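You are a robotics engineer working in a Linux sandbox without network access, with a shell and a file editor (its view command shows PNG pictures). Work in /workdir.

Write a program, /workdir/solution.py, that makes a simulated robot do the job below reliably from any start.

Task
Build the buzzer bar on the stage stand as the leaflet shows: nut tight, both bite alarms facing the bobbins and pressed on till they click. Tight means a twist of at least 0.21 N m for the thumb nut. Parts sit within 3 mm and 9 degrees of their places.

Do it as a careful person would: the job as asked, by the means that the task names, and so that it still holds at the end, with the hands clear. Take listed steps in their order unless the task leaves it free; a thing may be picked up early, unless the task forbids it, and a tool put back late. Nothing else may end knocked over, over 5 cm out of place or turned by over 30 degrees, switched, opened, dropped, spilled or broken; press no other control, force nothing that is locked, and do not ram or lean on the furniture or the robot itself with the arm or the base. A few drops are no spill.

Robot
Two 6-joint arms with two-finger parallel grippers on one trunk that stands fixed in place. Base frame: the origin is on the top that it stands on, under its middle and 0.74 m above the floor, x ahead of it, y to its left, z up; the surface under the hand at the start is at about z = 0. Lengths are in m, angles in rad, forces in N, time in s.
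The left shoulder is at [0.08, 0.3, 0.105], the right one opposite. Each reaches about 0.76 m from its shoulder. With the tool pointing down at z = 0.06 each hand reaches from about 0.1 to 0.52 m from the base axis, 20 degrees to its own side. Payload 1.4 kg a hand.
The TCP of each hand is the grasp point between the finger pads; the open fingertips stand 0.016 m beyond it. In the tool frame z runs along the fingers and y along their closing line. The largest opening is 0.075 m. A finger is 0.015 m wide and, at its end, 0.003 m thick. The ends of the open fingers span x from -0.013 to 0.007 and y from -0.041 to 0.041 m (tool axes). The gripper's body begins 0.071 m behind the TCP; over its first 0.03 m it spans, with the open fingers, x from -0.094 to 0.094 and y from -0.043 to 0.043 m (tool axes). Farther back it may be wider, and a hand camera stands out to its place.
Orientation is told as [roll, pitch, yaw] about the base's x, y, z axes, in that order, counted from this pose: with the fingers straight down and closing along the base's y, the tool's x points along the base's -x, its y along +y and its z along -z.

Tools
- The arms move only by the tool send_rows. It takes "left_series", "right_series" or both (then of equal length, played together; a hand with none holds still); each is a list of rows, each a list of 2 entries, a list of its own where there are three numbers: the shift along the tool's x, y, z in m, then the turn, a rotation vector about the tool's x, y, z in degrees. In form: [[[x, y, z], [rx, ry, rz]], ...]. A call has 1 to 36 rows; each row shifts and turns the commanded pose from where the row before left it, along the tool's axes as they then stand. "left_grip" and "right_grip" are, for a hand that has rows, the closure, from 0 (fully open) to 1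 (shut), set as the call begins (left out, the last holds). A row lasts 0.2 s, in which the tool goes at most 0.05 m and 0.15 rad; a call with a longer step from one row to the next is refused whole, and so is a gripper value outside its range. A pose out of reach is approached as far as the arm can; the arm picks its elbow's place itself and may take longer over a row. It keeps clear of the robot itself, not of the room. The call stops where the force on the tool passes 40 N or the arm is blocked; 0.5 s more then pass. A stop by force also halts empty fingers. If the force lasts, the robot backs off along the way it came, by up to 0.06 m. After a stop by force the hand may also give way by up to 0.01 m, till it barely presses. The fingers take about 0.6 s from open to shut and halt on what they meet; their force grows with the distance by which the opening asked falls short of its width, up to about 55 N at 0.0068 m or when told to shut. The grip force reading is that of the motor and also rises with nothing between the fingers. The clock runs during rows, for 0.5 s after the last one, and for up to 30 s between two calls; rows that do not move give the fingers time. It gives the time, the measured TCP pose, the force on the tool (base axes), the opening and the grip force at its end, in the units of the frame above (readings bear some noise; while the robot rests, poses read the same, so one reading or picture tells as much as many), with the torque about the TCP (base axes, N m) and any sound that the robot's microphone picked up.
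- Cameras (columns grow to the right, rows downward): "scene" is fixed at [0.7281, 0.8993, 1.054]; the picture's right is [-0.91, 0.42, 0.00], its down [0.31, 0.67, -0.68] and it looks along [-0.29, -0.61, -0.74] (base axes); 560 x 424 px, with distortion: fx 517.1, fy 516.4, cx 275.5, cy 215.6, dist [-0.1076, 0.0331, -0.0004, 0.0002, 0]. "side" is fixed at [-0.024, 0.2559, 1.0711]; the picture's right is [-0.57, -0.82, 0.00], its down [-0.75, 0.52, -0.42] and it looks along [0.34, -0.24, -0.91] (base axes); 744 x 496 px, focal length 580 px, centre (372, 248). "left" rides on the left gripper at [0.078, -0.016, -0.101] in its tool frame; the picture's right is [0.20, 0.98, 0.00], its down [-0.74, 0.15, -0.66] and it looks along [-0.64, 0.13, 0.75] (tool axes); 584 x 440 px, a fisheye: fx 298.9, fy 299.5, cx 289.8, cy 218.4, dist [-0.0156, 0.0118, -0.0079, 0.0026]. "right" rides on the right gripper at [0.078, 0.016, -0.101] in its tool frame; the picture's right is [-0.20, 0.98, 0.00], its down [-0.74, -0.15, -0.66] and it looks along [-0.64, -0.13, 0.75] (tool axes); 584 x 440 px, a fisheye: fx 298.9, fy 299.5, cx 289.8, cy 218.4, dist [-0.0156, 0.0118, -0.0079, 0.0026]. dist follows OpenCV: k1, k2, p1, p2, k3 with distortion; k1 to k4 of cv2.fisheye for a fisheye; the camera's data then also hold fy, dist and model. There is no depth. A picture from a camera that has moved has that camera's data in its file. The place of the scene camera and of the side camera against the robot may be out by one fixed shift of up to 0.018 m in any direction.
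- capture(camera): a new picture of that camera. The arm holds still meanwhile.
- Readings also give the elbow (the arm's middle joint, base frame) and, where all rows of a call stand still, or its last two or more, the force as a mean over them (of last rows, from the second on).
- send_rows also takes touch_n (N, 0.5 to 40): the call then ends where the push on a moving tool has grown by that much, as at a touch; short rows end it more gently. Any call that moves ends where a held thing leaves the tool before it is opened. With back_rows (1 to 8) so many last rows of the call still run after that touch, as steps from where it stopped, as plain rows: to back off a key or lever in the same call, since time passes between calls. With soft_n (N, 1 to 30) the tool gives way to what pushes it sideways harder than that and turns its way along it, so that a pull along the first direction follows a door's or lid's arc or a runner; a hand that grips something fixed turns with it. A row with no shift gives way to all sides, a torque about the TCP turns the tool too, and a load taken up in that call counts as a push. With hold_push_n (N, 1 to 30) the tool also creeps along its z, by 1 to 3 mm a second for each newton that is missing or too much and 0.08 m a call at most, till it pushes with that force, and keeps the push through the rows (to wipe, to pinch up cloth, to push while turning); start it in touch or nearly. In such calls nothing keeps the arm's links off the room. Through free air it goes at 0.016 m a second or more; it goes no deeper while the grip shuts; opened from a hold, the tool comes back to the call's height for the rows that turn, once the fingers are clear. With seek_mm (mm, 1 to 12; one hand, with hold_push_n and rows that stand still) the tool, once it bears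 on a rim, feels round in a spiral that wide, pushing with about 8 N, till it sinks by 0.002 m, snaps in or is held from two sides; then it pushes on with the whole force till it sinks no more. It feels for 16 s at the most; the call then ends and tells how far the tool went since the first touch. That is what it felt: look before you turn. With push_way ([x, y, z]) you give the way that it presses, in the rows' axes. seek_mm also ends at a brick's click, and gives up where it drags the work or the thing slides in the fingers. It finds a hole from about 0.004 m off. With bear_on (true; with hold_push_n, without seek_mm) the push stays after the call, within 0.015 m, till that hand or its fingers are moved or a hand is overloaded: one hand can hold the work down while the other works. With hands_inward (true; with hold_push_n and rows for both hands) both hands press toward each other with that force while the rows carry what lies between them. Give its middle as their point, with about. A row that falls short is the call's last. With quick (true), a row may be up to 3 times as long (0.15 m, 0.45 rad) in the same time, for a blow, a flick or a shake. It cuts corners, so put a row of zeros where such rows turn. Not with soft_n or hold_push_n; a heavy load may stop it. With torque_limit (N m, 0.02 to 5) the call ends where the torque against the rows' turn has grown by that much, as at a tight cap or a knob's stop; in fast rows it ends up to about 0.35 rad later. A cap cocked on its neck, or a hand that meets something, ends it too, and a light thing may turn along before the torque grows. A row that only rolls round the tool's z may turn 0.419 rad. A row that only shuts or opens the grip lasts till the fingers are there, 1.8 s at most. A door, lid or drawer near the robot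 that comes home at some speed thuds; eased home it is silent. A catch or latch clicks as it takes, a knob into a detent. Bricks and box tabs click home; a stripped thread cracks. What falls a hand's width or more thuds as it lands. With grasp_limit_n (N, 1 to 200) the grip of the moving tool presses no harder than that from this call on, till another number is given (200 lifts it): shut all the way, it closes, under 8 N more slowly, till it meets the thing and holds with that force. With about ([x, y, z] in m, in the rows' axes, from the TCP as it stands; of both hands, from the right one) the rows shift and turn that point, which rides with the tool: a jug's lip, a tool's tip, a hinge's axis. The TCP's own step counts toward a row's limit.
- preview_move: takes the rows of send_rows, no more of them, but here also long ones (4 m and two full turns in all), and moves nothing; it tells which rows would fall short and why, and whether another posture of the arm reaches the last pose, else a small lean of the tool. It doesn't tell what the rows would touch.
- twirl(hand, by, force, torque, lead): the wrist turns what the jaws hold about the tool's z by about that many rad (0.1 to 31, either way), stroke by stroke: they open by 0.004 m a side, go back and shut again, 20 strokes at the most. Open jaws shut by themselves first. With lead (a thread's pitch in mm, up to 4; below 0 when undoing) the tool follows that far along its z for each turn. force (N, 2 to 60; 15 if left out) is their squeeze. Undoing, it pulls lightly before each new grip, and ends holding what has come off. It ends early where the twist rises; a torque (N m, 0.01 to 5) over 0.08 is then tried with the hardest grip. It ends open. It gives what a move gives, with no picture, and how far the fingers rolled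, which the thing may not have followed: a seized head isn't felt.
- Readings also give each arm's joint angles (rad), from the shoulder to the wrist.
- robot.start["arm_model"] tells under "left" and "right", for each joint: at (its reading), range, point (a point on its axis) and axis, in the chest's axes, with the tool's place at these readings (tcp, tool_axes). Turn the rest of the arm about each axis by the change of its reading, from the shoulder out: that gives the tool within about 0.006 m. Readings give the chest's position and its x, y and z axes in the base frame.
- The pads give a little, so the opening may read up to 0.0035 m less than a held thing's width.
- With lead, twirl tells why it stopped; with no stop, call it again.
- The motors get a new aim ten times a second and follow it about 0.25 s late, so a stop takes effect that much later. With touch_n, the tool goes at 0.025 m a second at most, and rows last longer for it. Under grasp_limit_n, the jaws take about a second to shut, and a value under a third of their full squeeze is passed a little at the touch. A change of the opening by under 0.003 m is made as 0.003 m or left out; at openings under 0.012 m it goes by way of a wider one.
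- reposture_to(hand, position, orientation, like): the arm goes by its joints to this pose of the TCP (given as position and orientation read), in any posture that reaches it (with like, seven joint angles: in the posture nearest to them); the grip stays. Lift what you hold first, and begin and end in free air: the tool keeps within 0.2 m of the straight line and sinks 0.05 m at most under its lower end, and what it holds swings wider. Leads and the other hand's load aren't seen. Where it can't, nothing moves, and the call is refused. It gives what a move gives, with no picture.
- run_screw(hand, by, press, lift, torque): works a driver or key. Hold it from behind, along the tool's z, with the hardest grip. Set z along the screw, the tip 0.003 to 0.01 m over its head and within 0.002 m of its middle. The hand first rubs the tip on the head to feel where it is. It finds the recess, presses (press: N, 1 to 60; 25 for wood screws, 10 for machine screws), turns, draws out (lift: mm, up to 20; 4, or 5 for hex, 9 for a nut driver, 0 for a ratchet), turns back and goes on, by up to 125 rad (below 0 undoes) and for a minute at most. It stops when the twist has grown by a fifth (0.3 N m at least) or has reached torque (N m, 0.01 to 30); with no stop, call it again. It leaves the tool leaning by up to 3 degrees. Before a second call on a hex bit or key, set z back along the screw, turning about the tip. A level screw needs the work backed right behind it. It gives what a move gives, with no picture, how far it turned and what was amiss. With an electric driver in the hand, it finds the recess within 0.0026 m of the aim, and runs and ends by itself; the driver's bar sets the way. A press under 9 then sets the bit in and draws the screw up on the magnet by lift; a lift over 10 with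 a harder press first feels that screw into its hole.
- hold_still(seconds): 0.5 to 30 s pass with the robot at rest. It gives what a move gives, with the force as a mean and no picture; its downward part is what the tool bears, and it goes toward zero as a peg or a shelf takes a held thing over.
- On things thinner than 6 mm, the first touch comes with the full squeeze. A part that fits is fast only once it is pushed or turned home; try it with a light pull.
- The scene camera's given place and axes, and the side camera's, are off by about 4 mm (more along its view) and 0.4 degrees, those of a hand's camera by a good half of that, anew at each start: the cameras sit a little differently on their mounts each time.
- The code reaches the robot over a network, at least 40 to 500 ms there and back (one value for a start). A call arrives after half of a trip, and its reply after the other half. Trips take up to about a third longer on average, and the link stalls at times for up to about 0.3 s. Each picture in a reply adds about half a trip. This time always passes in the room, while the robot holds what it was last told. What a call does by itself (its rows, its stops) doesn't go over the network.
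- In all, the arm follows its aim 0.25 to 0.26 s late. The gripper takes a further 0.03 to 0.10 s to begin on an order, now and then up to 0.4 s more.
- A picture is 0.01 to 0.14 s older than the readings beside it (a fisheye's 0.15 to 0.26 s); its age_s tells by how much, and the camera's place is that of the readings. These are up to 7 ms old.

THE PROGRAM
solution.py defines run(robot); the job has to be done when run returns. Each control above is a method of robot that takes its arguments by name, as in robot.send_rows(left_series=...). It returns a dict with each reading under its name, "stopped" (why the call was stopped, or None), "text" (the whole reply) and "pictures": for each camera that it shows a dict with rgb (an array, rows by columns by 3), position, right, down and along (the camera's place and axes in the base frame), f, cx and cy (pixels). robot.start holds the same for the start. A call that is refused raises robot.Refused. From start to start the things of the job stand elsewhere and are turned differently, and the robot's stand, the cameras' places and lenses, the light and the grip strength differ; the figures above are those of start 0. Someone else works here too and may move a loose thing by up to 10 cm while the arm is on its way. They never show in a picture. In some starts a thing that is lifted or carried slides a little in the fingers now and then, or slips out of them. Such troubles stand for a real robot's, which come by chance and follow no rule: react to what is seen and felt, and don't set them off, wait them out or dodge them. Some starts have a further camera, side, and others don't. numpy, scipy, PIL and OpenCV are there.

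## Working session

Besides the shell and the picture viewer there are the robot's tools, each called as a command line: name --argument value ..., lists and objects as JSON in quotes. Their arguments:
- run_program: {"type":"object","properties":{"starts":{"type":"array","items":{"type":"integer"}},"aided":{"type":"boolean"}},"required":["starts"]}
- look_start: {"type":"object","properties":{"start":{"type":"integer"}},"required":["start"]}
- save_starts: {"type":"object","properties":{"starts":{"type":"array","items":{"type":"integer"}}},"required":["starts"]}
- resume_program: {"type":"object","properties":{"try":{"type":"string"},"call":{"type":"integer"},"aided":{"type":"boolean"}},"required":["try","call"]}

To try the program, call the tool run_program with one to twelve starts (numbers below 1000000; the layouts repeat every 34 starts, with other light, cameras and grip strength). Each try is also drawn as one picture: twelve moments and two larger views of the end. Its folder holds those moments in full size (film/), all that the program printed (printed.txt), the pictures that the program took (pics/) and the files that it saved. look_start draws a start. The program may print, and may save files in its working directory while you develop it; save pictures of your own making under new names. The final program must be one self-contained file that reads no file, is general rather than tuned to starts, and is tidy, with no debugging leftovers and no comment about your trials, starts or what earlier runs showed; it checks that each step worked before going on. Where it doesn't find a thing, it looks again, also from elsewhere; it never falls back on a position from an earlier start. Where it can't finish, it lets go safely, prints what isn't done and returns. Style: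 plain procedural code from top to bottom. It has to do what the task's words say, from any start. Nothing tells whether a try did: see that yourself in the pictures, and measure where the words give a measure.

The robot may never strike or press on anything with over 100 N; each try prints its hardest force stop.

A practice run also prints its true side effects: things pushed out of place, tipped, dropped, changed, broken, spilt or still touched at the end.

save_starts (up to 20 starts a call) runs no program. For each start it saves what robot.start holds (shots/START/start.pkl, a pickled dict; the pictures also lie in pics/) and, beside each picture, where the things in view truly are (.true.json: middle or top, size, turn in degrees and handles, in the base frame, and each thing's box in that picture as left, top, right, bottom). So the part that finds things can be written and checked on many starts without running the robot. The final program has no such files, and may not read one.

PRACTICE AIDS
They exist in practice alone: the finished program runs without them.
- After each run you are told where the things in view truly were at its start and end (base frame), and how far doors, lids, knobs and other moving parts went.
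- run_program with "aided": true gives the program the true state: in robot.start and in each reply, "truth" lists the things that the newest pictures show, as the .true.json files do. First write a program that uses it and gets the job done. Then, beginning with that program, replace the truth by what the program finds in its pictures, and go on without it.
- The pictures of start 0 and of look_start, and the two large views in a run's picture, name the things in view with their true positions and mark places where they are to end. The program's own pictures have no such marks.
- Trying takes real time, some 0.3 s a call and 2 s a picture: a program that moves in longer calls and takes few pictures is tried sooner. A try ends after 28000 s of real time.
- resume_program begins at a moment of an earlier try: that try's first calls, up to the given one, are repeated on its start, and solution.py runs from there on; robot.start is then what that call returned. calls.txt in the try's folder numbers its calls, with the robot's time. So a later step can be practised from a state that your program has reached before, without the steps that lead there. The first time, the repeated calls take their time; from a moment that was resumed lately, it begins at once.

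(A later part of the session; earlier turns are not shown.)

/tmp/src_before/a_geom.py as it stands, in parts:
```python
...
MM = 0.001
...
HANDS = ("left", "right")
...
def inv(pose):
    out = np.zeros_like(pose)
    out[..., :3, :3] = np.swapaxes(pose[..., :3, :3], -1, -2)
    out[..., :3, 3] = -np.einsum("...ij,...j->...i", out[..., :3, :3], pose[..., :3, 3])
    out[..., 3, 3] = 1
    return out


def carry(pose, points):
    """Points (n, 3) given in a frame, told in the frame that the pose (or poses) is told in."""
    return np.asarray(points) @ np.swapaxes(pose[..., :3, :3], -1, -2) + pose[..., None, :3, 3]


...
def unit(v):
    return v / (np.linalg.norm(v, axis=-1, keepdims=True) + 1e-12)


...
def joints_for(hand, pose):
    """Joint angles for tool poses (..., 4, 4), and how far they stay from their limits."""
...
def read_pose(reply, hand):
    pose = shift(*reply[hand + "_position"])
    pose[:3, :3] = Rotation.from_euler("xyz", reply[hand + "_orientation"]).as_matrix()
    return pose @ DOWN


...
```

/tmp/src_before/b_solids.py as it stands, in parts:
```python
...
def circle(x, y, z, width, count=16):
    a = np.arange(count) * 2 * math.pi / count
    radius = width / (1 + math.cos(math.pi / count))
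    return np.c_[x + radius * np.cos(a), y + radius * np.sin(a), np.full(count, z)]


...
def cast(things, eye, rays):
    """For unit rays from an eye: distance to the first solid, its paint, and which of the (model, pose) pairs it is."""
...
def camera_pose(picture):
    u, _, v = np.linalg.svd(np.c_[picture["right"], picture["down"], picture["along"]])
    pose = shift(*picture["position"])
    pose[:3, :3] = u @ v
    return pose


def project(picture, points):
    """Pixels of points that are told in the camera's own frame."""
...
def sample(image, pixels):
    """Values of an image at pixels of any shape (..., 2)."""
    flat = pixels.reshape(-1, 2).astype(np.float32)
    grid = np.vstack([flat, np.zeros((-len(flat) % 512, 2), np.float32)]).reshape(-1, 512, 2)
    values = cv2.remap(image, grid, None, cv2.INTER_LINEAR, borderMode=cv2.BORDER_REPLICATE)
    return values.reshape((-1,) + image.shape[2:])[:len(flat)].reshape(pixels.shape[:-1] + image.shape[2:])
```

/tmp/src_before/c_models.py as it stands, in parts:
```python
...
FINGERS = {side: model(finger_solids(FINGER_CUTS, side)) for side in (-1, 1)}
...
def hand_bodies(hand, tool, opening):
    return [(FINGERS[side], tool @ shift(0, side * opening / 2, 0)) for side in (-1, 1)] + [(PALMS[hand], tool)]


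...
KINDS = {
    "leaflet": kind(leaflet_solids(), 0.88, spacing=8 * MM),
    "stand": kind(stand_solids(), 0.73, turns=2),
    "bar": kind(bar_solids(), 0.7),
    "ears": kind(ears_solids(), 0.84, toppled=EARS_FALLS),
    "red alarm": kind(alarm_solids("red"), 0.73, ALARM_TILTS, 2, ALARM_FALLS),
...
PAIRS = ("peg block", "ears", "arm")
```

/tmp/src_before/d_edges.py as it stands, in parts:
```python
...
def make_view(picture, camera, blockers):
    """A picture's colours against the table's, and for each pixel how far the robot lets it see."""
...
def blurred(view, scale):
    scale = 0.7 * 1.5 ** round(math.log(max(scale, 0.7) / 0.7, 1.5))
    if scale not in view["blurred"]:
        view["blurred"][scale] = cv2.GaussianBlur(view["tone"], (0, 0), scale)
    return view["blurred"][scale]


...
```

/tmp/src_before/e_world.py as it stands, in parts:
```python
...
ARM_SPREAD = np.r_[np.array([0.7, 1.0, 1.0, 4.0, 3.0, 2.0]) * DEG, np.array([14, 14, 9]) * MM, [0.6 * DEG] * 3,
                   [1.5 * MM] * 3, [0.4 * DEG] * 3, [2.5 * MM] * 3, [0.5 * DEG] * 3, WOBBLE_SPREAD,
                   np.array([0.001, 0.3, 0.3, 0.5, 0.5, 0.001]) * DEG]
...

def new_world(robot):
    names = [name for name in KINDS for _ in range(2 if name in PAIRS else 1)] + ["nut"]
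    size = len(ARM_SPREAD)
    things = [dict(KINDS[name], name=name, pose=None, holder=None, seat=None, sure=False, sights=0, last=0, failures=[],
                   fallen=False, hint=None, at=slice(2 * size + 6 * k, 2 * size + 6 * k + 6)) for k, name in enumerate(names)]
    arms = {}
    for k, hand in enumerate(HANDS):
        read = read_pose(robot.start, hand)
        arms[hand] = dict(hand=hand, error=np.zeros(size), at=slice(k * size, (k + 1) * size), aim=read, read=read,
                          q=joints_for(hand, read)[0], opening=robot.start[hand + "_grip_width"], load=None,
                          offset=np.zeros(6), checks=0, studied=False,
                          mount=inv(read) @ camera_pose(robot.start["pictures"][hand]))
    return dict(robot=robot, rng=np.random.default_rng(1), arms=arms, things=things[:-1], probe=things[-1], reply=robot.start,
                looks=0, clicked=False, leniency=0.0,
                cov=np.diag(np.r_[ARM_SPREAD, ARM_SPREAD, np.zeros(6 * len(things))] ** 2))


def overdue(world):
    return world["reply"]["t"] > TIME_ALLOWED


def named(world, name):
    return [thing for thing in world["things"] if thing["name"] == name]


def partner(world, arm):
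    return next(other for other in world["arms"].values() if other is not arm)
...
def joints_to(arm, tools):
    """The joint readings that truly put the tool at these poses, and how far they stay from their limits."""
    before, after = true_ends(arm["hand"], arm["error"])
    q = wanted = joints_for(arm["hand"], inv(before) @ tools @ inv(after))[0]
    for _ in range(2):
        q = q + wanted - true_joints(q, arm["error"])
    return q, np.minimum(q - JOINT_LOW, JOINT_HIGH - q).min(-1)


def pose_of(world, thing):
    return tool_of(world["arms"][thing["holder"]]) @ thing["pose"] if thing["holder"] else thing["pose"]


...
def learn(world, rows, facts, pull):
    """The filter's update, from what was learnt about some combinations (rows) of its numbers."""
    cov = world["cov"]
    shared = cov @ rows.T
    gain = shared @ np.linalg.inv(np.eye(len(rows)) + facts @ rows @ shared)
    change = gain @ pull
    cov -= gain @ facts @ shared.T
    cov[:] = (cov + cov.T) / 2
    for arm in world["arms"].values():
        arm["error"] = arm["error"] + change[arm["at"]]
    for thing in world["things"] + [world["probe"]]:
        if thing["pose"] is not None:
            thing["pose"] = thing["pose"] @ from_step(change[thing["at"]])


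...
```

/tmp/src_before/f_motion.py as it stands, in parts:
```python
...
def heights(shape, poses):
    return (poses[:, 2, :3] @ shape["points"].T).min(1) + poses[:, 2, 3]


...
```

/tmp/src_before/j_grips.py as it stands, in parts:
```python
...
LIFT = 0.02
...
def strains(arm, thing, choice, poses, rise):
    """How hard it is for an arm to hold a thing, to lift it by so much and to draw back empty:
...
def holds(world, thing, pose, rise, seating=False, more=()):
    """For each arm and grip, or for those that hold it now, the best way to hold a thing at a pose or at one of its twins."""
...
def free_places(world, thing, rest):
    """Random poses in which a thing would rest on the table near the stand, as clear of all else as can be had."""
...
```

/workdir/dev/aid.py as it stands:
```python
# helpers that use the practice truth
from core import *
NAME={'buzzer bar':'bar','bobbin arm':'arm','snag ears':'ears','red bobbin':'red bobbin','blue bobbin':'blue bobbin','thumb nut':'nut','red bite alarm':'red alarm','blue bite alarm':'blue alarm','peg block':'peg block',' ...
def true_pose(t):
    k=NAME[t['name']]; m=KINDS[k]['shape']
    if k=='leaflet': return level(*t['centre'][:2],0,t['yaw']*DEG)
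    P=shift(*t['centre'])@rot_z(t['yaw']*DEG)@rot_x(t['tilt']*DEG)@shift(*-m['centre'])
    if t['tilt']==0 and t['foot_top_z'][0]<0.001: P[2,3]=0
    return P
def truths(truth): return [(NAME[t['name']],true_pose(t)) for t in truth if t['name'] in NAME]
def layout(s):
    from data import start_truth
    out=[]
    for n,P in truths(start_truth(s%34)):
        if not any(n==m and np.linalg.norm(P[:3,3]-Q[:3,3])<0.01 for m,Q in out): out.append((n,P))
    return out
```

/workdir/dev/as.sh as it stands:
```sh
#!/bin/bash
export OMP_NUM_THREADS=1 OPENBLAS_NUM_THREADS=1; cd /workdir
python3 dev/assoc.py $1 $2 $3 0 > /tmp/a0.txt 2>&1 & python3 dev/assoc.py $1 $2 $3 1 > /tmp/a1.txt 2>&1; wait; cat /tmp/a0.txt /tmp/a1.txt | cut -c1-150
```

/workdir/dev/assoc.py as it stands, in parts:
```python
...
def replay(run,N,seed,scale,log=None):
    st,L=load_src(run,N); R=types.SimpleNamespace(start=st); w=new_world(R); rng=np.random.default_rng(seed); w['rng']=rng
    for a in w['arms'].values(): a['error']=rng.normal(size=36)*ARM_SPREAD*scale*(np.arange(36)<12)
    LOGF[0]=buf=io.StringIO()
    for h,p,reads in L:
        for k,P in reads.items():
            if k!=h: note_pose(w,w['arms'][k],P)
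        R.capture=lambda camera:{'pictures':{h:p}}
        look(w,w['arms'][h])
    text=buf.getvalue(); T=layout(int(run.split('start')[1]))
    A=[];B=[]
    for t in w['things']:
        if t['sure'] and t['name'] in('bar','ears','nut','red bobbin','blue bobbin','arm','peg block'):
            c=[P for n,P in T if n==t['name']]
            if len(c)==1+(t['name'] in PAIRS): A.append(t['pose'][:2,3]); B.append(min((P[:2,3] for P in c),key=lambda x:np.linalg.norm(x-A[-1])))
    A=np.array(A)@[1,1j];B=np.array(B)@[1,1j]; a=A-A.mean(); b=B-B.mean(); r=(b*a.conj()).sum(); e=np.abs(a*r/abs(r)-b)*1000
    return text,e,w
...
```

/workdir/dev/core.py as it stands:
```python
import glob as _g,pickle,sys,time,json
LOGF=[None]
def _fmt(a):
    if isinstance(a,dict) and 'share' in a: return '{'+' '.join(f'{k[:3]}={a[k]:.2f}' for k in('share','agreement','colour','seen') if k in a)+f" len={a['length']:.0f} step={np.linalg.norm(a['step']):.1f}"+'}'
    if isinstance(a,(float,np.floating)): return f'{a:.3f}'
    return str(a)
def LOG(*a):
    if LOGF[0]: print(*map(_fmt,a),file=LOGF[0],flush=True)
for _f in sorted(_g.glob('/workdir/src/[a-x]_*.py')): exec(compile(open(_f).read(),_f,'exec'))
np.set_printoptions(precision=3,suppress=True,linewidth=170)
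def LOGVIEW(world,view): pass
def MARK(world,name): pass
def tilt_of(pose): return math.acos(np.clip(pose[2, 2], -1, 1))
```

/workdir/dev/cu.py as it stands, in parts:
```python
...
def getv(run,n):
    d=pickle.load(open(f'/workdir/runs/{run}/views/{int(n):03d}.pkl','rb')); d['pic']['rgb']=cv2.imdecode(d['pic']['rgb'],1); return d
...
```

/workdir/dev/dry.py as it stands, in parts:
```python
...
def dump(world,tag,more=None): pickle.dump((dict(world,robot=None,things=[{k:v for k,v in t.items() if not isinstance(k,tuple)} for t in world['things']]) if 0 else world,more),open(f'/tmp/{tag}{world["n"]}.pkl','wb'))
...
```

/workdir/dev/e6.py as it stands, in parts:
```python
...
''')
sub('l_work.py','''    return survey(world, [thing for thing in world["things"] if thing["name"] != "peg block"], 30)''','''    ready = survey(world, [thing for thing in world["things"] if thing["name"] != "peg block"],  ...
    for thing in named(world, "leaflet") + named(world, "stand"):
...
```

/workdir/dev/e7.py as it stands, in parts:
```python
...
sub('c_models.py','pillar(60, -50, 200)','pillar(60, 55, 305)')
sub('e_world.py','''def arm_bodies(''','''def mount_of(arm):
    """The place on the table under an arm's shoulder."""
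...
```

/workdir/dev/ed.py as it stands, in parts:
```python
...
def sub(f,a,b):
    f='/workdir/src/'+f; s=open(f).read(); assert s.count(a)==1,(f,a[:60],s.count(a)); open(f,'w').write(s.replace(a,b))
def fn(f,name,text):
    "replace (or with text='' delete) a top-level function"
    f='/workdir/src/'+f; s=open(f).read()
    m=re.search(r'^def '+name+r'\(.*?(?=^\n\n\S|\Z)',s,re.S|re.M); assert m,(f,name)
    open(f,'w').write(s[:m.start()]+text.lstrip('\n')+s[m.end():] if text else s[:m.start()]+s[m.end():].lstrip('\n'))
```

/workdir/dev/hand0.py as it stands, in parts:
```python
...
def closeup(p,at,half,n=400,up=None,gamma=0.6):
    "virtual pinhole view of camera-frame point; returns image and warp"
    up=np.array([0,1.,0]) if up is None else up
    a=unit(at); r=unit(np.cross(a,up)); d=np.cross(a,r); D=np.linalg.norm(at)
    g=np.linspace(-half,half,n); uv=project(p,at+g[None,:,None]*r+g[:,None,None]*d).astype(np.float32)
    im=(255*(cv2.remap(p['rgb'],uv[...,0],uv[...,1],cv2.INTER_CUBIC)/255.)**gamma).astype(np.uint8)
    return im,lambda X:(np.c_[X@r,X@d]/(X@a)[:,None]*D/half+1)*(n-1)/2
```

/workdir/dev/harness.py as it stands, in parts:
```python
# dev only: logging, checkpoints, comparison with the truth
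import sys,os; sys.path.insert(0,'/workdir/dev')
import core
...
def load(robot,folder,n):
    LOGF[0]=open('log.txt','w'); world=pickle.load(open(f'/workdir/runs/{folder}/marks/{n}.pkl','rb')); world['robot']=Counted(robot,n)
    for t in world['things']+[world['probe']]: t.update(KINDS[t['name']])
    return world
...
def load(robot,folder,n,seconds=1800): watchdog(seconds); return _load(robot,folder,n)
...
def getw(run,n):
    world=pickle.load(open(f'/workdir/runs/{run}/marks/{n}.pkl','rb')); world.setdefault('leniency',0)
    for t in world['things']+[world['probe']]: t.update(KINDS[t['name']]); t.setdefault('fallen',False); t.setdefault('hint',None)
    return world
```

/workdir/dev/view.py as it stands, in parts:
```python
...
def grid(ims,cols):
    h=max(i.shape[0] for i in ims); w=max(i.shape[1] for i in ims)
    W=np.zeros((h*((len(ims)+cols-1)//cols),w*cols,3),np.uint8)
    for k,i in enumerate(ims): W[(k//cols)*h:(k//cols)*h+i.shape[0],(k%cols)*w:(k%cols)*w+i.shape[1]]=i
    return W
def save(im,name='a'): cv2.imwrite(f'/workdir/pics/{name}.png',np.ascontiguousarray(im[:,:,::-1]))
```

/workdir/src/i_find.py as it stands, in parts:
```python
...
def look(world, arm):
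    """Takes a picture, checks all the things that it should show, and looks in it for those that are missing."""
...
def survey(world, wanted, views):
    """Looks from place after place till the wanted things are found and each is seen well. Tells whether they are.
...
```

```bash
cd /workdir; python3 - <<'EOF'
import sys; sys.path.insert(0,'dev')
from ed import *
fn('e_world.py','new_world','''
def new_world(robot):
    names = [name for name in KINDS for _ in range(2 if name in PAIRS else 1)] + ["nut"]
    size = len(ARM_SPREAD)
    things = [dict(KINDS[name], name=name, holder=None, seat=None, last=0, failures=[], fallen=False,
                   at=slice(2 * size + 6 * k, 2 * size + 6 * k + 6)) for k, name in enumerate(names)]
    arms = {}
    for k, hand in enumerate(HANDS):
        read = read_pose(robot.start, hand)
        arms[hand] = dict(hand=hand, error=np.zeros(size), at=slice(k * size, (k + 1) * size), aim=read, read=read,
                          q=joints_for(hand, read)[0], opening=robot.start[hand + "_grip_width"], load=None,
                          offset=np.zeros(6), studied=False, mount=inv(read) @ camera_pose(robot.start["pictures"][hand]))
    world = dict(robot=robot, rng=np.random.default_rng(1), arms=arms, things=things[:-1], probe=things[-1],
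                 reply=robot.start, looks=0, clicked=False, leniency=0.0)
    forget(world)
    return world


def forget(world):
    """Forgets all that was seen. What was learnt of the arms' errors stays, as a first guess only."""
    for thing in world["things"] + [world["probe"]]:
        thing.update(pose=None, sure=False, sights=0, hint=None)
    for arm in world["arms"].values():
        arm["checks"] = 0
    world["cov"] = np.diag(np.r_[ARM_SPREAD, ARM_SPREAD, np.zeros(6 * len(world["things"]) + 6)] ** 2)
''')
sub('l_work.py','''    for arm in world["arms"].values():
        look(world, arm)
    survey(world, world["things"], 12)''','''    for _ in range(2):
        forget(world)
        for arm in world["arms"].values():
            look(world, arm)
    survey(world, world["things"], 12)''')
s=open('dev/assoc.py').read()
s=s.replace("    for h,p,reads in L:\n","    for i,(h,p,reads) in enumerate(L[:2]+L):\n        if i==2: forget(w)\n")
open('dev/assoc.py','w').write(s)
EOF
dev/as.sh 6 1.0 2
```

```text
007_start104 looks 8 sure 13 false 0 shifted 0 skip 0 err med 2.4 max 6.8 12s
007_start107 looks 8 sure 12 false 0 shifted 1 skip 1 err med 2.5 max 4.2 14s
007_start112 looks 8 sure 13 false 0 shifted 0 skip 8 err med 1.4 max 5.1 10s
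007_start115 looks 8 sure 12 false 1 shifted 0 skip 2 err med 1.7 max 5.3 18s
007_start129 looks 8 sure 14 false 0 shifted 0 skip 8 err med 1.8 max 3.9 8s
007_start133 looks 8 sure 9 false 3 shifted 1 skip 2 err med 2.1 max 6.8 17s
018_start18 looks 8 sure 12 false 2 shifted 3 skip 14 err med 2.7 max 6.2 14s
018_start67 looks 8 sure 13 false 0 shifted 1 skip 4 err med 1.6 max 4.8 10s
019_start104 looks 8 sure 13 false 0 shifted 0 skip 0 err med 2.3 max 6.8 12s
019_start106 looks 8 sure 12 false 2 shifted 1 skip 10 err med 2.4 max 4.0 9s
019_start108 looks 8 sure 14 false 0 shifted 2 skip 0 err med 1.8 max 8.2 13s
019_start134 looks 8 sure 13 false 1 shifted 0 skip 5 err med 1.7 max 4.0 9s
007_start105 looks 8 sure 14 false 0 shifted 0 skip 3 err med 1.2 max 3.1 14s
007_start111 looks 8 sure 12 false 3 shifted 1 skip 1 err med 2.8 max 6.3 14s
007_start114 looks 8 sure 12 false 0 shifted 0 skip 4 err med 0.9 max 3.6 10s
007_start116 looks 8 sure 14 false 0 shifted 6 skip 0 err med 1.7 max 8.0 12s
007_start132 looks 8 sure 14 false 0 shifted 0 skip 5 err med 2.1 max 7.3 8s
007_start134 looks 8 sure 14 false 1 shifted 1 skip 0 err med 1.3 max 2.8 11s
018_start36 looks 8 sure 13 false 0 shifted 0 skip 0 err med 2.6 max 5.3 11s
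019_start103 looks 8 sure 12 false 0 shifted 0 skip 16 err med 3.5 max 7.9 10s
019_start105 looks 8 sure 13 false 0 shifted 6 skip 3 err med 2.8 max 5.7 13s
019_start107 looks 8 sure 12 false 0 shifted 1 skip 1 err med 1.3 max 5.8 12s
019_start109 looks 8 sure 11 false 0 shifted 1 skip 4 err med 1.8 max 3.8 11s
```

```bash
cd /workdir; cat > dev/knob.py <<'EOF'
import sys; sys.path.insert(0,'/workdir/dev')
from harness import *
from cu import getv
import view as V, hand0
out=[]
for run in ['018_start18','018_start67','019_start103','019_start106','019_start108','019_start109','019_start107','019_start134']:
    for f in sorted(glob.glob(f'/workdir/runs/{run}/views/*.pkl')):
        d=pickle.load(open(f,'rb'))
        for nm,P,sure,seen in d['things']:
            if 'alarm' in nm and seen:
                L=inv(d['C'])@P; c=carry(L,[[0,0,0.045]])[0]; dist=np.linalg.norm(c); facing=(L[:3,1]@c)/dist
                out.append((run,int(f[-7:-4]),nm,dist,facing))
pickle.dump(out,open('/tmp/knobviews.pkl','wb')); print(len(out))
rng=np.random.default_rng(0); ims=[]
sel=[o for o in out if o[3]<0.3 and abs(o[4])>0.3 and '107' not in o[0]]
print(len(sel))
for sign in (1,-1):
    S=[o for o in sel if o[4]*sign>0]
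    for k in rng.choice(len(S),20,replace=False):
        run,n,nm,dist,fc=S[k]; d=getv(run,n); P=[P for m,P,_,_ in d['things'] if m==nm][0]; L=inv(d['C'])@P
        im,_=hand0.closeup(d['pic'],carry(L,[[0,0,0.045]])[0],0.04,180,up=L[:3,2]); cv2.putText(im,f'{run[-3:]} {n} {fc:.1f} {dist:.2f}',(2,12),0,0.4,(255,255,0)); ims.append(im)
V.save(V.grid(ims,10))
EOF
python3 dev/knob.py
```

```text
1092
433
```

View /workdir/pics/a.png

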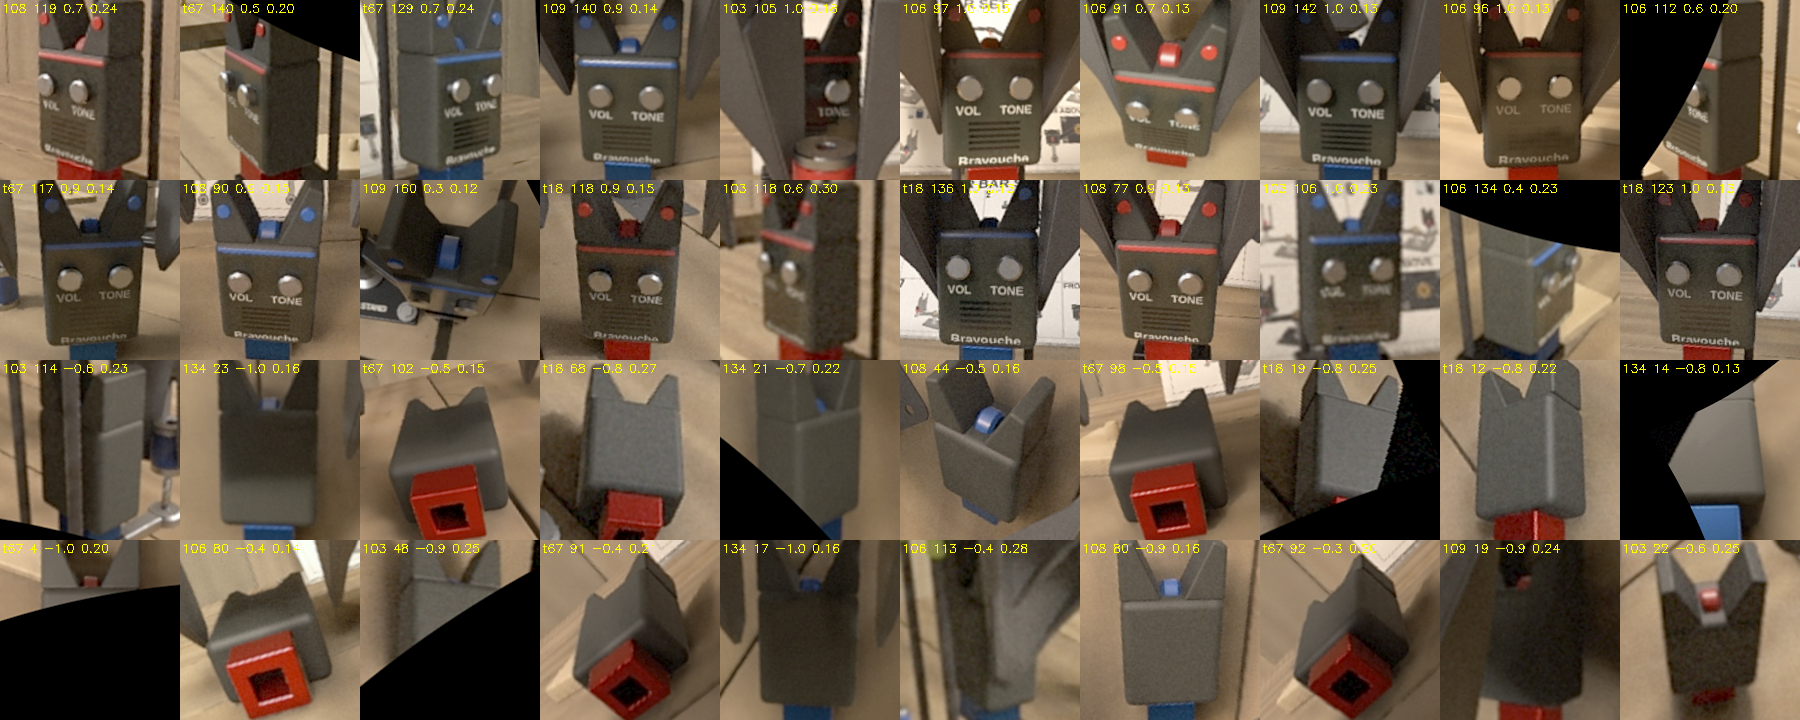

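```bash
cd /workdir; cat > dev/knob2.py <<'EOF'
import sys; sys.path.insert(0,'/workdir/dev')
from harness import *
from cu import getv
out=pickle.load(open('/tmp/knobviews.pkl','rb')); res=[]
last=None
for run,n,nm,dist,fc in out:
    if dist>0.4 or abs(fc)<0.25: continue
    d=getv(run,n); Ci=inv(d['C']); P=[P for m,P,_,_ in d['things'] if m==nm][0]; L=Ci@P
    view=make_view(d['pic'],d['C'],hand_bodies(d['hand'],d['tool'],d['opening']))
    others=[(KINDS[m]['shape'],Ci@Q) for m,Q,s,_ in d['things'] if s and m!=nm]
    side=np.sign(fc)
    g=np.stack(np.meshgrid(np.linspace(-14,14,15),[-13.7*side],np.linspace(30,53,12)),-1).reshape(-1,3)*MM
    at=carry(L,g); px=project(d['pic'],at); r=np.linalg.norm(at,axis=1)
    ok=(sample(view['free'],px)>r)&(cast(others,np.zeros(3),unit(at))[0]>r)
    if ok.mean()<0.75: continue
    v=sample(blurred(view,1.0),px[ok])[:,0]
    res.append((run,n,nm,dist,fc,(np.percentile(v,92)-np.percentile(v,40))/(np.percentile(v,40)+0.05),ok.mean()))
pickle.dump(res,open('/tmp/knobres.pkl','wb'))
for lo,hi in ((0,0.2),(0.2,0.3),(0.3,0.4)):
  for a,b in ((0.25,0.45),(0.45,1.01)):
    for s in (1,-1):
        v=[x[5] for x in res if lo<x[3]<hi and a<x[4]*s<b and '107' not in x[0]]
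        if v: print(lo,hi,a,b,'front' if s>0 else 'back ',len(v),np.percentile(v,[0,3,10,50,90,97,100]))
print([(x[1],round(x[4],1),round(x[5],2)) for x in res if '107' in x[0] and 'red' in x[2]])
print([(x[0],x[1],x[2],round(x[3],2),round(x[4],1),round(x[5],2)) for x in res if '107' not in x[0] and abs(x[4])>0.45 and x[3]<0.3 and ((x[4]>0)!=(x[5]>0.3))])
EOF
python3 dev/knob2.py
```

```text
0 0.2 0.25 0.45 front 6 [0.472 0.484 0.512 0.868 1.204 1.333 1.388]
0 0.2 0.25 0.45 back  14 [0.031 0.035 0.043 0.103 0.295 0.412 0.465]
0 0.2 0.45 1.01 front 94 [0.221 0.383 1.424 1.793 2.43  2.606 2.762]
0 0.2 0.45 1.01 back  58 [0.022 0.032 0.046 0.089 0.332 1.165 2.638]
0.2 0.3 0.25 0.45 front 10 [0.433 0.44  0.456 0.718 0.812 0.858 0.878]
0.2 0.3 0.25 0.45 back  18 [0.02  0.022 0.03  0.088 0.152 0.205 0.238]
0.2 0.3 0.45 1.01 front 45 [0.321 0.483 0.866 1.388 1.872 2.406 2.828]
0.2 0.3 0.45 1.01 back  71 [0.02  0.022 0.034 0.066 0.135 0.196 0.423]
0.3 0.4 0.25 0.45 back  64 [0.013 0.019 0.036 0.076 0.097 0.127 0.159]
0.3 0.4 0.45 1.01 front 2 [1.293 1.296 1.302 1.338 1.373 1.38  1.382]
0.3 0.4 0.45 1.01 back  60 [0.015 0.02  0.026 0.044 0.114 0.138 0.628]
[(13, np.float64(-0.9), np.float32(0.28)), (15, np.float64(-0.9), np.float32(0.17)), (50, np.float64(-0.8), np.float32(0.05)), (52, np.float64(-0.8), np.float32(0.04)), (89, np.float64(-0.7), np.float32(0.56)), (90, np.float64(-0.6), np.float32(0.62)), (91, np.float64(-0.5), np.float32(0.58)), (92, np.float64(-0.5), np.float32(0.16)), (93, np.float64(-0.7), np.float32(0.03)), (98, np.float64(0.7), np.float32(0.06)), (99, np.float64(0.4), np.float32(0.06)), (100, np.float64(0.6), np.float32(0.08)), (106, np.float64(0.8), np.float32(0.04)), (107, np.float64(0.8), np.float32(0.06)), (108, np.float64(0.9), np.float32(0.07)), (109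, np.float64(0.9), np.float32(0.03)), (110, np.float64(-0.5), np.float32(0.95)), (111, np.float64(0.9), np.float32(0.03)), (112, np.float64(-0.5), np.float32(1.41)), (129, np.float64(0.5), np.float32(0.03)), (131, np.float64(0.5), np.float32(0.03)), (142, np.float64(-0.3), np.float32(0.77)), (145, np.float64(0.6), np.float32(0.03)), (147, np.float64(0.7), np.float32(0.03)), (151, np.float64(0.8), np.float32(0.12))]
[('018_start18', 93, 'red alarm', np.float64(0.13), np.float64(-1.0), np.float32(0.31)), ('018_start18', 94, 'red alarm', np.float64(0.15), np.float64(-1.0), np.float32(0.31)), ('019_start103', 108, 'blue alarm', np.float64(0.2), np.float64(0.5), np.float32(0.25)), ('019_start106', 79, 'red alarm', np.float64(0.16), np.float64(-0.5), np.float32(0.49)), ('019_start106', 83, 'red alarm', np.float64(0.16), np.float64(-0.5), np.float32(1.06)), ('019_start108', 84, 'blue alarm', np.float64(0.16), np.float64(-0.9), np.float32(0.33)), ('019_start108', 113, 'red alarm', np.float64(0.16), np.float64(0.5), np.float32(0.22)), ('019_start109', 19, 'red alarm', np.float64(0.24), np.float64(-0.9), np.float32(0.42)), ('019_start134', 18, 'blue alarm', np.float64(0.14), np.float64(-1.0), np.float32(0.33)), ('019_start134', 19, 'blue alarm', np.float64(0.13), np.float64(-1.0), np.float32(1.15)), ('019_start134', 23, 'blue alarm', np.float64(0.16), np.float64(-1.0), np.float32(1.19)), ('019_start134', 24, 'blue alarm', np.float64(0.14), np.float64(-1.0), np.float32(2.64)), ('019_start134', 25, 'blue alarm', np.float64(0.13), np.float64(-1.0), np.float32(0.33))]
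```

```bash
cd /workdir; python3 - <<'EOF'
s=open('dev/knob2.py').read()
s=s.replace("""    res.append((run,n,nm,dist,fc,(np.percentile(v,92)-np.percentile(v,40))/(np.percentile(v,40)+0.05),ok.mean()))""",
"""    sc=[]
    for x in (-10,10):
        K=carry(L,circle(x,0,0,5,8)[:,[0,2,1]]*MM+[0,-0.0195*side,0.045]); Rr=carry(L,circle(x,0,0,16,16)[:,[0,2,1]]*MM+[0,-0.0155*side,0.045])
        a,b=(sample(blurred(view,0.7),project(d['pic'],X))[:,0]+0.03 for X in (K,Rr)); sc.append(np.log(np.median(a)/np.median(b)))
    res.append((run,n,nm,dist,fc,float(min(sc)),ok.mean()))""").replace("x[5]>0.3","x[5]>0.2").replace("round(x[4],1)","round(float(x[4]),1)").replace("round(x[3],2)","round(float(x[3]),2)")
open('dev/knob2.py','w').write(s)
EOF
python3 dev/knob2.py
```

```text
0 0.2 0.25 0.45 front 6 [-0.305 -0.303 -0.301  0.001  0.095  0.11   0.116]
0 0.2 0.25 0.45 back  14 [-0.302 -0.227 -0.082  0.327  0.888  0.954  0.972]
0 0.2 0.45 1.01 front 94 [-0.256  0.051  0.111  0.723  1.002  1.212  1.365]
0 0.2 0.45 1.01 back  58 [-0.338 -0.182 -0.096 -0.011  0.041  0.063  0.18 ]
0.2 0.3 0.25 0.45 front 10 [-0.254 -0.21  -0.108 -0.     0.349  0.381  0.394]
0.2 0.3 0.25 0.45 back  18 [-0.111 -0.081 -0.052  0.096  0.531  0.634  0.73 ]
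0.2 0.3 0.45 1.01 front 45 [-0.15  -0.062 -0.024  0.192  0.483  0.678  0.724]
0.2 0.3 0.45 1.01 back  71 [-0.225 -0.151 -0.056 -0.01   0.017  0.033  0.045]
0.3 0.4 0.25 0.45 back  64 [-0.068 -0.059 -0.034 -0.004  0.014  0.057  0.165]
0.3 0.4 0.45 1.01 front 2 [0.184 0.188 0.2   0.264 0.328 0.34  0.344]
0.3 0.4 0.45 1.01 back  60 [-1.994 -0.086 -0.056 -0.007  0.024  0.042  0.079]
[(13, -0.9, -0.06), (15, -0.9, 0.04), (50, -0.8, -0.02), (52, -0.8, -0.02), (89, -0.7, -0.04), (90, -0.6, -0.03), (91, -0.5, 0.1), (92, -0.5, -0.47), (93, -0.7, 0.01), (98, 0.7, -0.1), (99, 0.4, -0.08), (100, 0.6, -0.03), (106, 0.8, -0.03), (107, 0.8, -0.02), (108, 0.9, -0.01), (109, 0.9, -0.01), (110, -0.5, 0.62), (111, 0.9, -0.01), (112, -0.5, 0.49), (129, 0.5, 0.01), (131, 0.5, -0.01), (142, -0.3, -0.32), (145, 0.6, -0.01), (147, 0.7, 0.01), (151, 0.8, 0.0)]
[('018_start18', 136, 'red alarm', 0.23, 0.5, 0.19), ('018_start18', 157, 'red alarm', 0.28, 0.5, 0.14), ('018_start67', 103, 'blue alarm', 0.29, 0.6, 0.12), ('018_start67', 132, 'red alarm', 0.25, 0.6, 0.05), ('018_start67', 133, 'red alarm', 0.25, 0.6, 0.15), ('018_start67', 135, 'red alarm', 0.26, 0.7, 0.16), ('018_start67', 140, 'red alarm', 0.2, 0.5, -0.06), ('018_start67', 141, 'blue alarm', 0.18, 0.5, 0.13), ('019_start103', 95, 'red alarm', 0.23, 0.5, 0.15), ('019_start103', 97, 'red alarm', 0.23, 0.5, 0.04), ('019_start103', 103, 'blue alarm', 0.26, 0.7, 0.18), ('019_start103', 104, 'red alarm', 0.26, 0.8, 0.02), ('019_start103', 106, 'red alarm', 0.26, 0.8, -0.05), ('019_start103', 107, 'red alarm', 0.26, 0.8, 0.04), ('019_start103', 108, 'blue alarm', 0.2, 0.5, -0.26), ('019_start103', 111, 'red alarm', 0.26, 0.6, 0.19), ('019_start103', 113, 'red alarm', 0.26, 0.6, 0.12), ('019_start103', 117, 'red alarm', 0.15, 0.6, 0.1), ('019_start103',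 118, 'red alarm', 0.3, 0.6, 0.15), ('019_start106', 89, 'red alarm', 0.16, 0.6, 0.1), ('019_start106', 93, 'red alarm', 0.16, 0.6, 0.02), ('019_start106', 120, 'red alarm', 0.25, 0.9, 0.19), ('019_start106', 121, 'blue alarm', 0.3, 0.9, -0.15), ('019_start106', 122, 'blue alarm', 0.29, 0.9, -0.06), ('019_start106', 123, 'blue alarm', 0.29, 0.8, -0.05), ('019_start106', 124, 'blue alarm', 0.24, 0.5, 0.11), ('019_start106', 126, 'red alarm', 0.14, 0.5, 0.06), ('019_start106', 130, 'red alarm', 0.14, 0.6, 0.14), ('019_start106', 132, 'red alarm', 0.15, 0.6, 0.1), ('019_start108', 93, 'red alarm', 0.23, 0.5, 0.19), ('019_start108', 108, 'red alarm', 0.19, 0.6, 0.1), ('019_start108', 111, 'red alarm', 0.15, 0.6, 0.1), ('019_start108', 113, 'red alarm', 0.16, 0.5, -0.09), ('019_start108', 125, 'blue alarm', 0.24, 0.7, 0.19), ('019_start109', 142, 'red alarm', 0.23, 0.5, 0.1), ('019_start109', 144, 'red alarm', 0.23, 0.5, 0.11), ('019_start109', 168, 'blue alarm', 0.16, 0.6, 0.07)]
```

```bash
cd /workdir; python3 - <<'EOF'
s=open('dev/knob2.py').read()
a=s.index("    sc=[]"); b=s.index("    res.append")
s=s[:a]+"""    G=np.stack(np.meshgrid(np.arange(-16,17),[-13.7*side],np.arange(22,57)),-1)[0]*MM
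    face=np.log(sample(blurred(view,0.7),project(d['pic'],carry(L,G)))[...,0]+0.08)
    th=cv2.morphologyEx(face,cv2.MORPH_TOPHAT,np.ones((13,13)))
    mid=th[4:-4,5:-5]
    sc=[np.percentile(th[4:16,5:-5],90),np.percentile(th[17:-4,5:-5],90)]
"""+s[b:]
s=s.replace("x[5]>0.2","x[5]>0.3")
open('dev/knob2.py','w').write(s)
EOF
python3 dev/knob2.py
```

```text
0 0.2 0.25 0.45 front 6 [0.288 0.297 0.317 0.479 0.655 0.663 0.667]
0 0.2 0.25 0.45 back  14 [0.027 0.029 0.035 0.069 0.095 0.128 0.148]
0 0.2 0.45 1.01 front 94 [0.19  0.331 0.728 1.062 1.266 1.357 1.37 ]
0 0.2 0.45 1.01 back  58 [0.014 0.023 0.032 0.08  0.18  0.229 0.245]
0.2 0.3 0.25 0.45 front 10 [0.029 0.037 0.056 0.534 0.617 0.67  0.693]
0.2 0.3 0.25 0.45 back  18 [0.009 0.011 0.019 0.038 0.119 0.136 0.147]
0.2 0.3 0.45 1.01 front 45 [0.14  0.193 0.345 0.71  0.915 1.072 1.146]
0.2 0.3 0.45 1.01 back  71 [0.007 0.01  0.014 0.046 0.137 0.167 0.171]
0.3 0.4 0.25 0.45 back  64 [0.011 0.012 0.016 0.023 0.056 0.074 0.126]
0.3 0.4 0.45 1.01 front 2 [0.592 0.6   0.619 0.724 0.83  0.848 0.856]
0.3 0.4 0.45 1.01 back  60 [0.011 0.011 0.013 0.03  0.136 0.158 0.169]
[(13, -0.9, 0.04), (15, -0.9, 0.01), (50, -0.8, 0.01), (52, -0.8, 0.01), (89, -0.7, 0.05), (90, -0.6, 0.05), (91, -0.5, 0.1), (92, -0.5, 0.06), (93, -0.7, 0.04), (98, 0.7, 0.04), (99, 0.4, 0.02), (100, 0.6, 0.03), (106, 0.8, 0.06), (107, 0.8, 0.05), (108, 0.9, 0.05), (109, 0.9, 0.04), (110, -0.5, 0.55), (111, 0.9, 0.04), (112, -0.5, 0.48), (129, 0.5, 0.03), (131, 0.5, 0.04), (142, -0.3, 0.78), (145, 0.6, 0.03), (147, 0.7, 0.03), (151, 0.8, 0.03)]
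[('018_start67', 132, 'red alarm', 0.25, 0.6, 0.28), ('018_start67', 133, 'red alarm', 0.25, 0.6, 0.28), ('019_start103', 104, 'red alarm', 0.26, 0.8, 0.14), ('019_start103', 106, 'red alarm', 0.26, 0.8, 0.26), ('019_start103', 107, 'red alarm', 0.26, 0.8, 0.16), ('019_start103', 108, 'blue alarm', 0.2, 0.5, 0.24), ('019_start108', 108, 'red alarm', 0.19, 0.6, 0.19), ('019_start108', 111, 'red alarm', 0.15, 0.6, 0.25)]
```

```bash
cd /workdir; tail -150 runs/019_start134/log.txt | grep -v 'seen [bsplnre]\|vague [bsplnre]\|^go' | cut -c1-140 | tail -60
```

```text
lower 7.000 [-1.155  0.567  7.883  0.907  5.451 -5.038] [0.2, -0.3, 1.0]
lower 3.000 [-0.704  0.34   3.65   0.867  5.543 -4.924] [2.5, -0.7, 0.6]
lower -2.000 [-0.602  0.485 -0.382  1.823  5.68  -4.812] [4.3, 0.0, 4.9]
look 84 right
   seen arm True 1.000 88.042 0.234 {sha=0.80 agr=0.51 col=0.00 see=1.00 len=282 step=1.5}
   seen arm True 0.288 28.557 -0.051 {sha=0.58 agr=0.12 col=0.00 see=0.40 len=101 step=0.4}
SEATED arm True [-0.041  0.029  0.228] [ 4.323  0.361 -0.211]
MARK step arm 294 658.400 look 84
PICK arm left 0.109 0.040 0.000 [-0.    -0.002  0.018 -2.13   2.13   0.186] [0.12  0.069 0.018]
look 85 left
   shifted arm {sha=0.30 agr=-0.10 col=0.00 see=1.00 len=560 step=3.6}
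   seen arm True 1.000 138.558 0.056 {sha=0.60 agr=0.74 col=0.00 see=1.00 len=509 step=2.4}
look 86 left
   seen arm True 1.000 157.936 0.051 {sha=0.60 agr=0.64 col=0.00 see=1.00 len=717 step=2.6}
at grip [-0.098  0.559 -0.405 -1.456  3.401  0.233] [-0.4, 0.4, 1.2]
closed 25.000 25.600 32.500
look 87 left
   seen arm True 0.904 168.591 0.058 {sha=0.60 agr=0.67 col=0.00 see=0.90 len=650 step=1.8}
FIT arm 0.299
HALT stopped in row 4 (left hand): the held thing left the tool; the commanded pose is now the measured one [] [0.5, -0.5, 0.5]
LOST arm
look 88 left
   vague arm False 1.000 97.410 -0.520 {sha=0.20 agr=-0.50 col=0.00 see=1.00 len=399 step=3.2}
hint arm [ 0.176  0.056 -2.921] [0. 0. 1.] 1.299 {sha=0.47 agr=0.70 col=0.00 see=1.00 len=420 step=1.1}
look 89 left
   seen arm True 0.990 67.795 0.087 {sha=0.63 agr=0.67 col=0.00 see=0.98 len=251 step=1.3}
   vague arm False 1.000 98.726 -0.597 {sha=0.15 agr=-0.65 col=0.00 see=0.77 len=375 step=3.0}
hint arm [ 0.18   0.055 -2.931] [0. 0. 1.] 1.000 {sha=0.49 agr=0.42 col=0.00 see=0.95 len=479 step=1.6}
look 90 left
   vague arm False 0.375 75.107 -0.795 {sha=0.00 agr=-1.00 col=0.00 see=0.48 len=339 step=0.0}
hint arm [ 0.18   0.055 -2.849] [0. 0. 1.] 0.966 {sha=0.46 agr=0.70 col=0.00 see=0.66 len=460 step=2.0}
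look 91 left
   vague arm False 1.000 94.751 -0.549 {sha=0.18 agr=-0.55 col=0.00 see=1.00 len=471 step=3.6}
found arm [ 0.177  0.058 -2.945] [0. 0. 1.] 2.394 {sha=0.61 agr=0.69 col=0.00 see=1.00 len=514 step=3.4}
look 92 left
   seen arm True 0.154 21.920 0.121 {sha=0.66 agr=0.76 col=0.00 see=0.16 len=43 step=0.9}
   seen arm True 0.423 60.181 0.007 {sha=0.55 agr=0.79 col=0.00 see=0.63 len=283 step=2.1}
look 93 left
   seen arm True 1.000 66.534 -0.013 {sha=0.55 agr=0.54 col=0.00 see=1.00 len=233 step=0.8}
   seen arm True 0.981 99.371 -0.077 {sha=0.51 agr=0.39 col=0.00 see=0.98 len=357 step=0.6}
PICK arm left 0.127 0.023 0.000 [-0.    -0.031  0.018 -2.177  2.177  0.095] [0.168 0.086 0.02 ]
look 94 left
   seen arm True 0.885 122.122 -0.160 {sha=0.43 agr=0.35 col=0.00 see=0.88 len=444 step=1.7}
look 95 left
   seen arm True 0.856 135.003 -0.193 {sha=0.39 agr=0.40 col=0.00 see=0.77 len=457 step=3.2}
at grip [-0.416 -0.378 -0.423 -3.595  0.169  8.079] [0.5, 0.3, 1.2]
closed 9.400 9.400 35.700
look 96 left
   shifted arm {sha=0.39 agr=0.56 col=0.00 see=0.43 len=257 step=2.5}
   seen arm True 0.615 121.093 -0.025 {sha=0.52 agr=0.69 col=0.00 see=0.40 len=290 step=2.8}
PUT arm None
PUT arm None
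PUT arm None
PUT arm None
PUT arm None
MARK FAILED 327 720.000 look 96
PUT arm None
PUT arm None
PUT arm None
END cpu 86.980
```

```bash
cd /workdir; python3 dev/cu.py 019_start134 arm 91 93 94 95 96 -h 0.06 -n 360; python3 - <<'EOF'
import sys; sys.path.insert(0,'/workdir/dev')
from harness import *
w=getw('019_start134',327); a=w['arms']['left']; t=a['load']; P=pose_of(w,t); print(P, a['q'], a['grip']['width'])
pl=free_places(w,t,0); print(len(pl))
h=[holds(w,t,p,LIFT)[0]['cost'] for p in pl]; print(np.sort(h)[:20])
g=dict(a['grip'],pose=inv(t['pose'])); tool=pl[0]@g['pose']; print(heights(FINGERS[1],tool[None]), strains(a,t,[g],pl,LIFT).min())
EOF
```

```text
[[-0.915  0.02  -0.403  0.174]
 [-0.201 -0.888  0.413  0.055]
 [-0.35   0.459  0.817  0.039]
 [ 0.     0.     0.     1.   ]] [-1.418 -0.032  2.203  0.818 -0.29  -0.059] 0.0094
117
[inf inf inf inf inf inf inf inf inf inf inf inf inf inf inf inf inf inf inf inf]
[-0.002] inf
```

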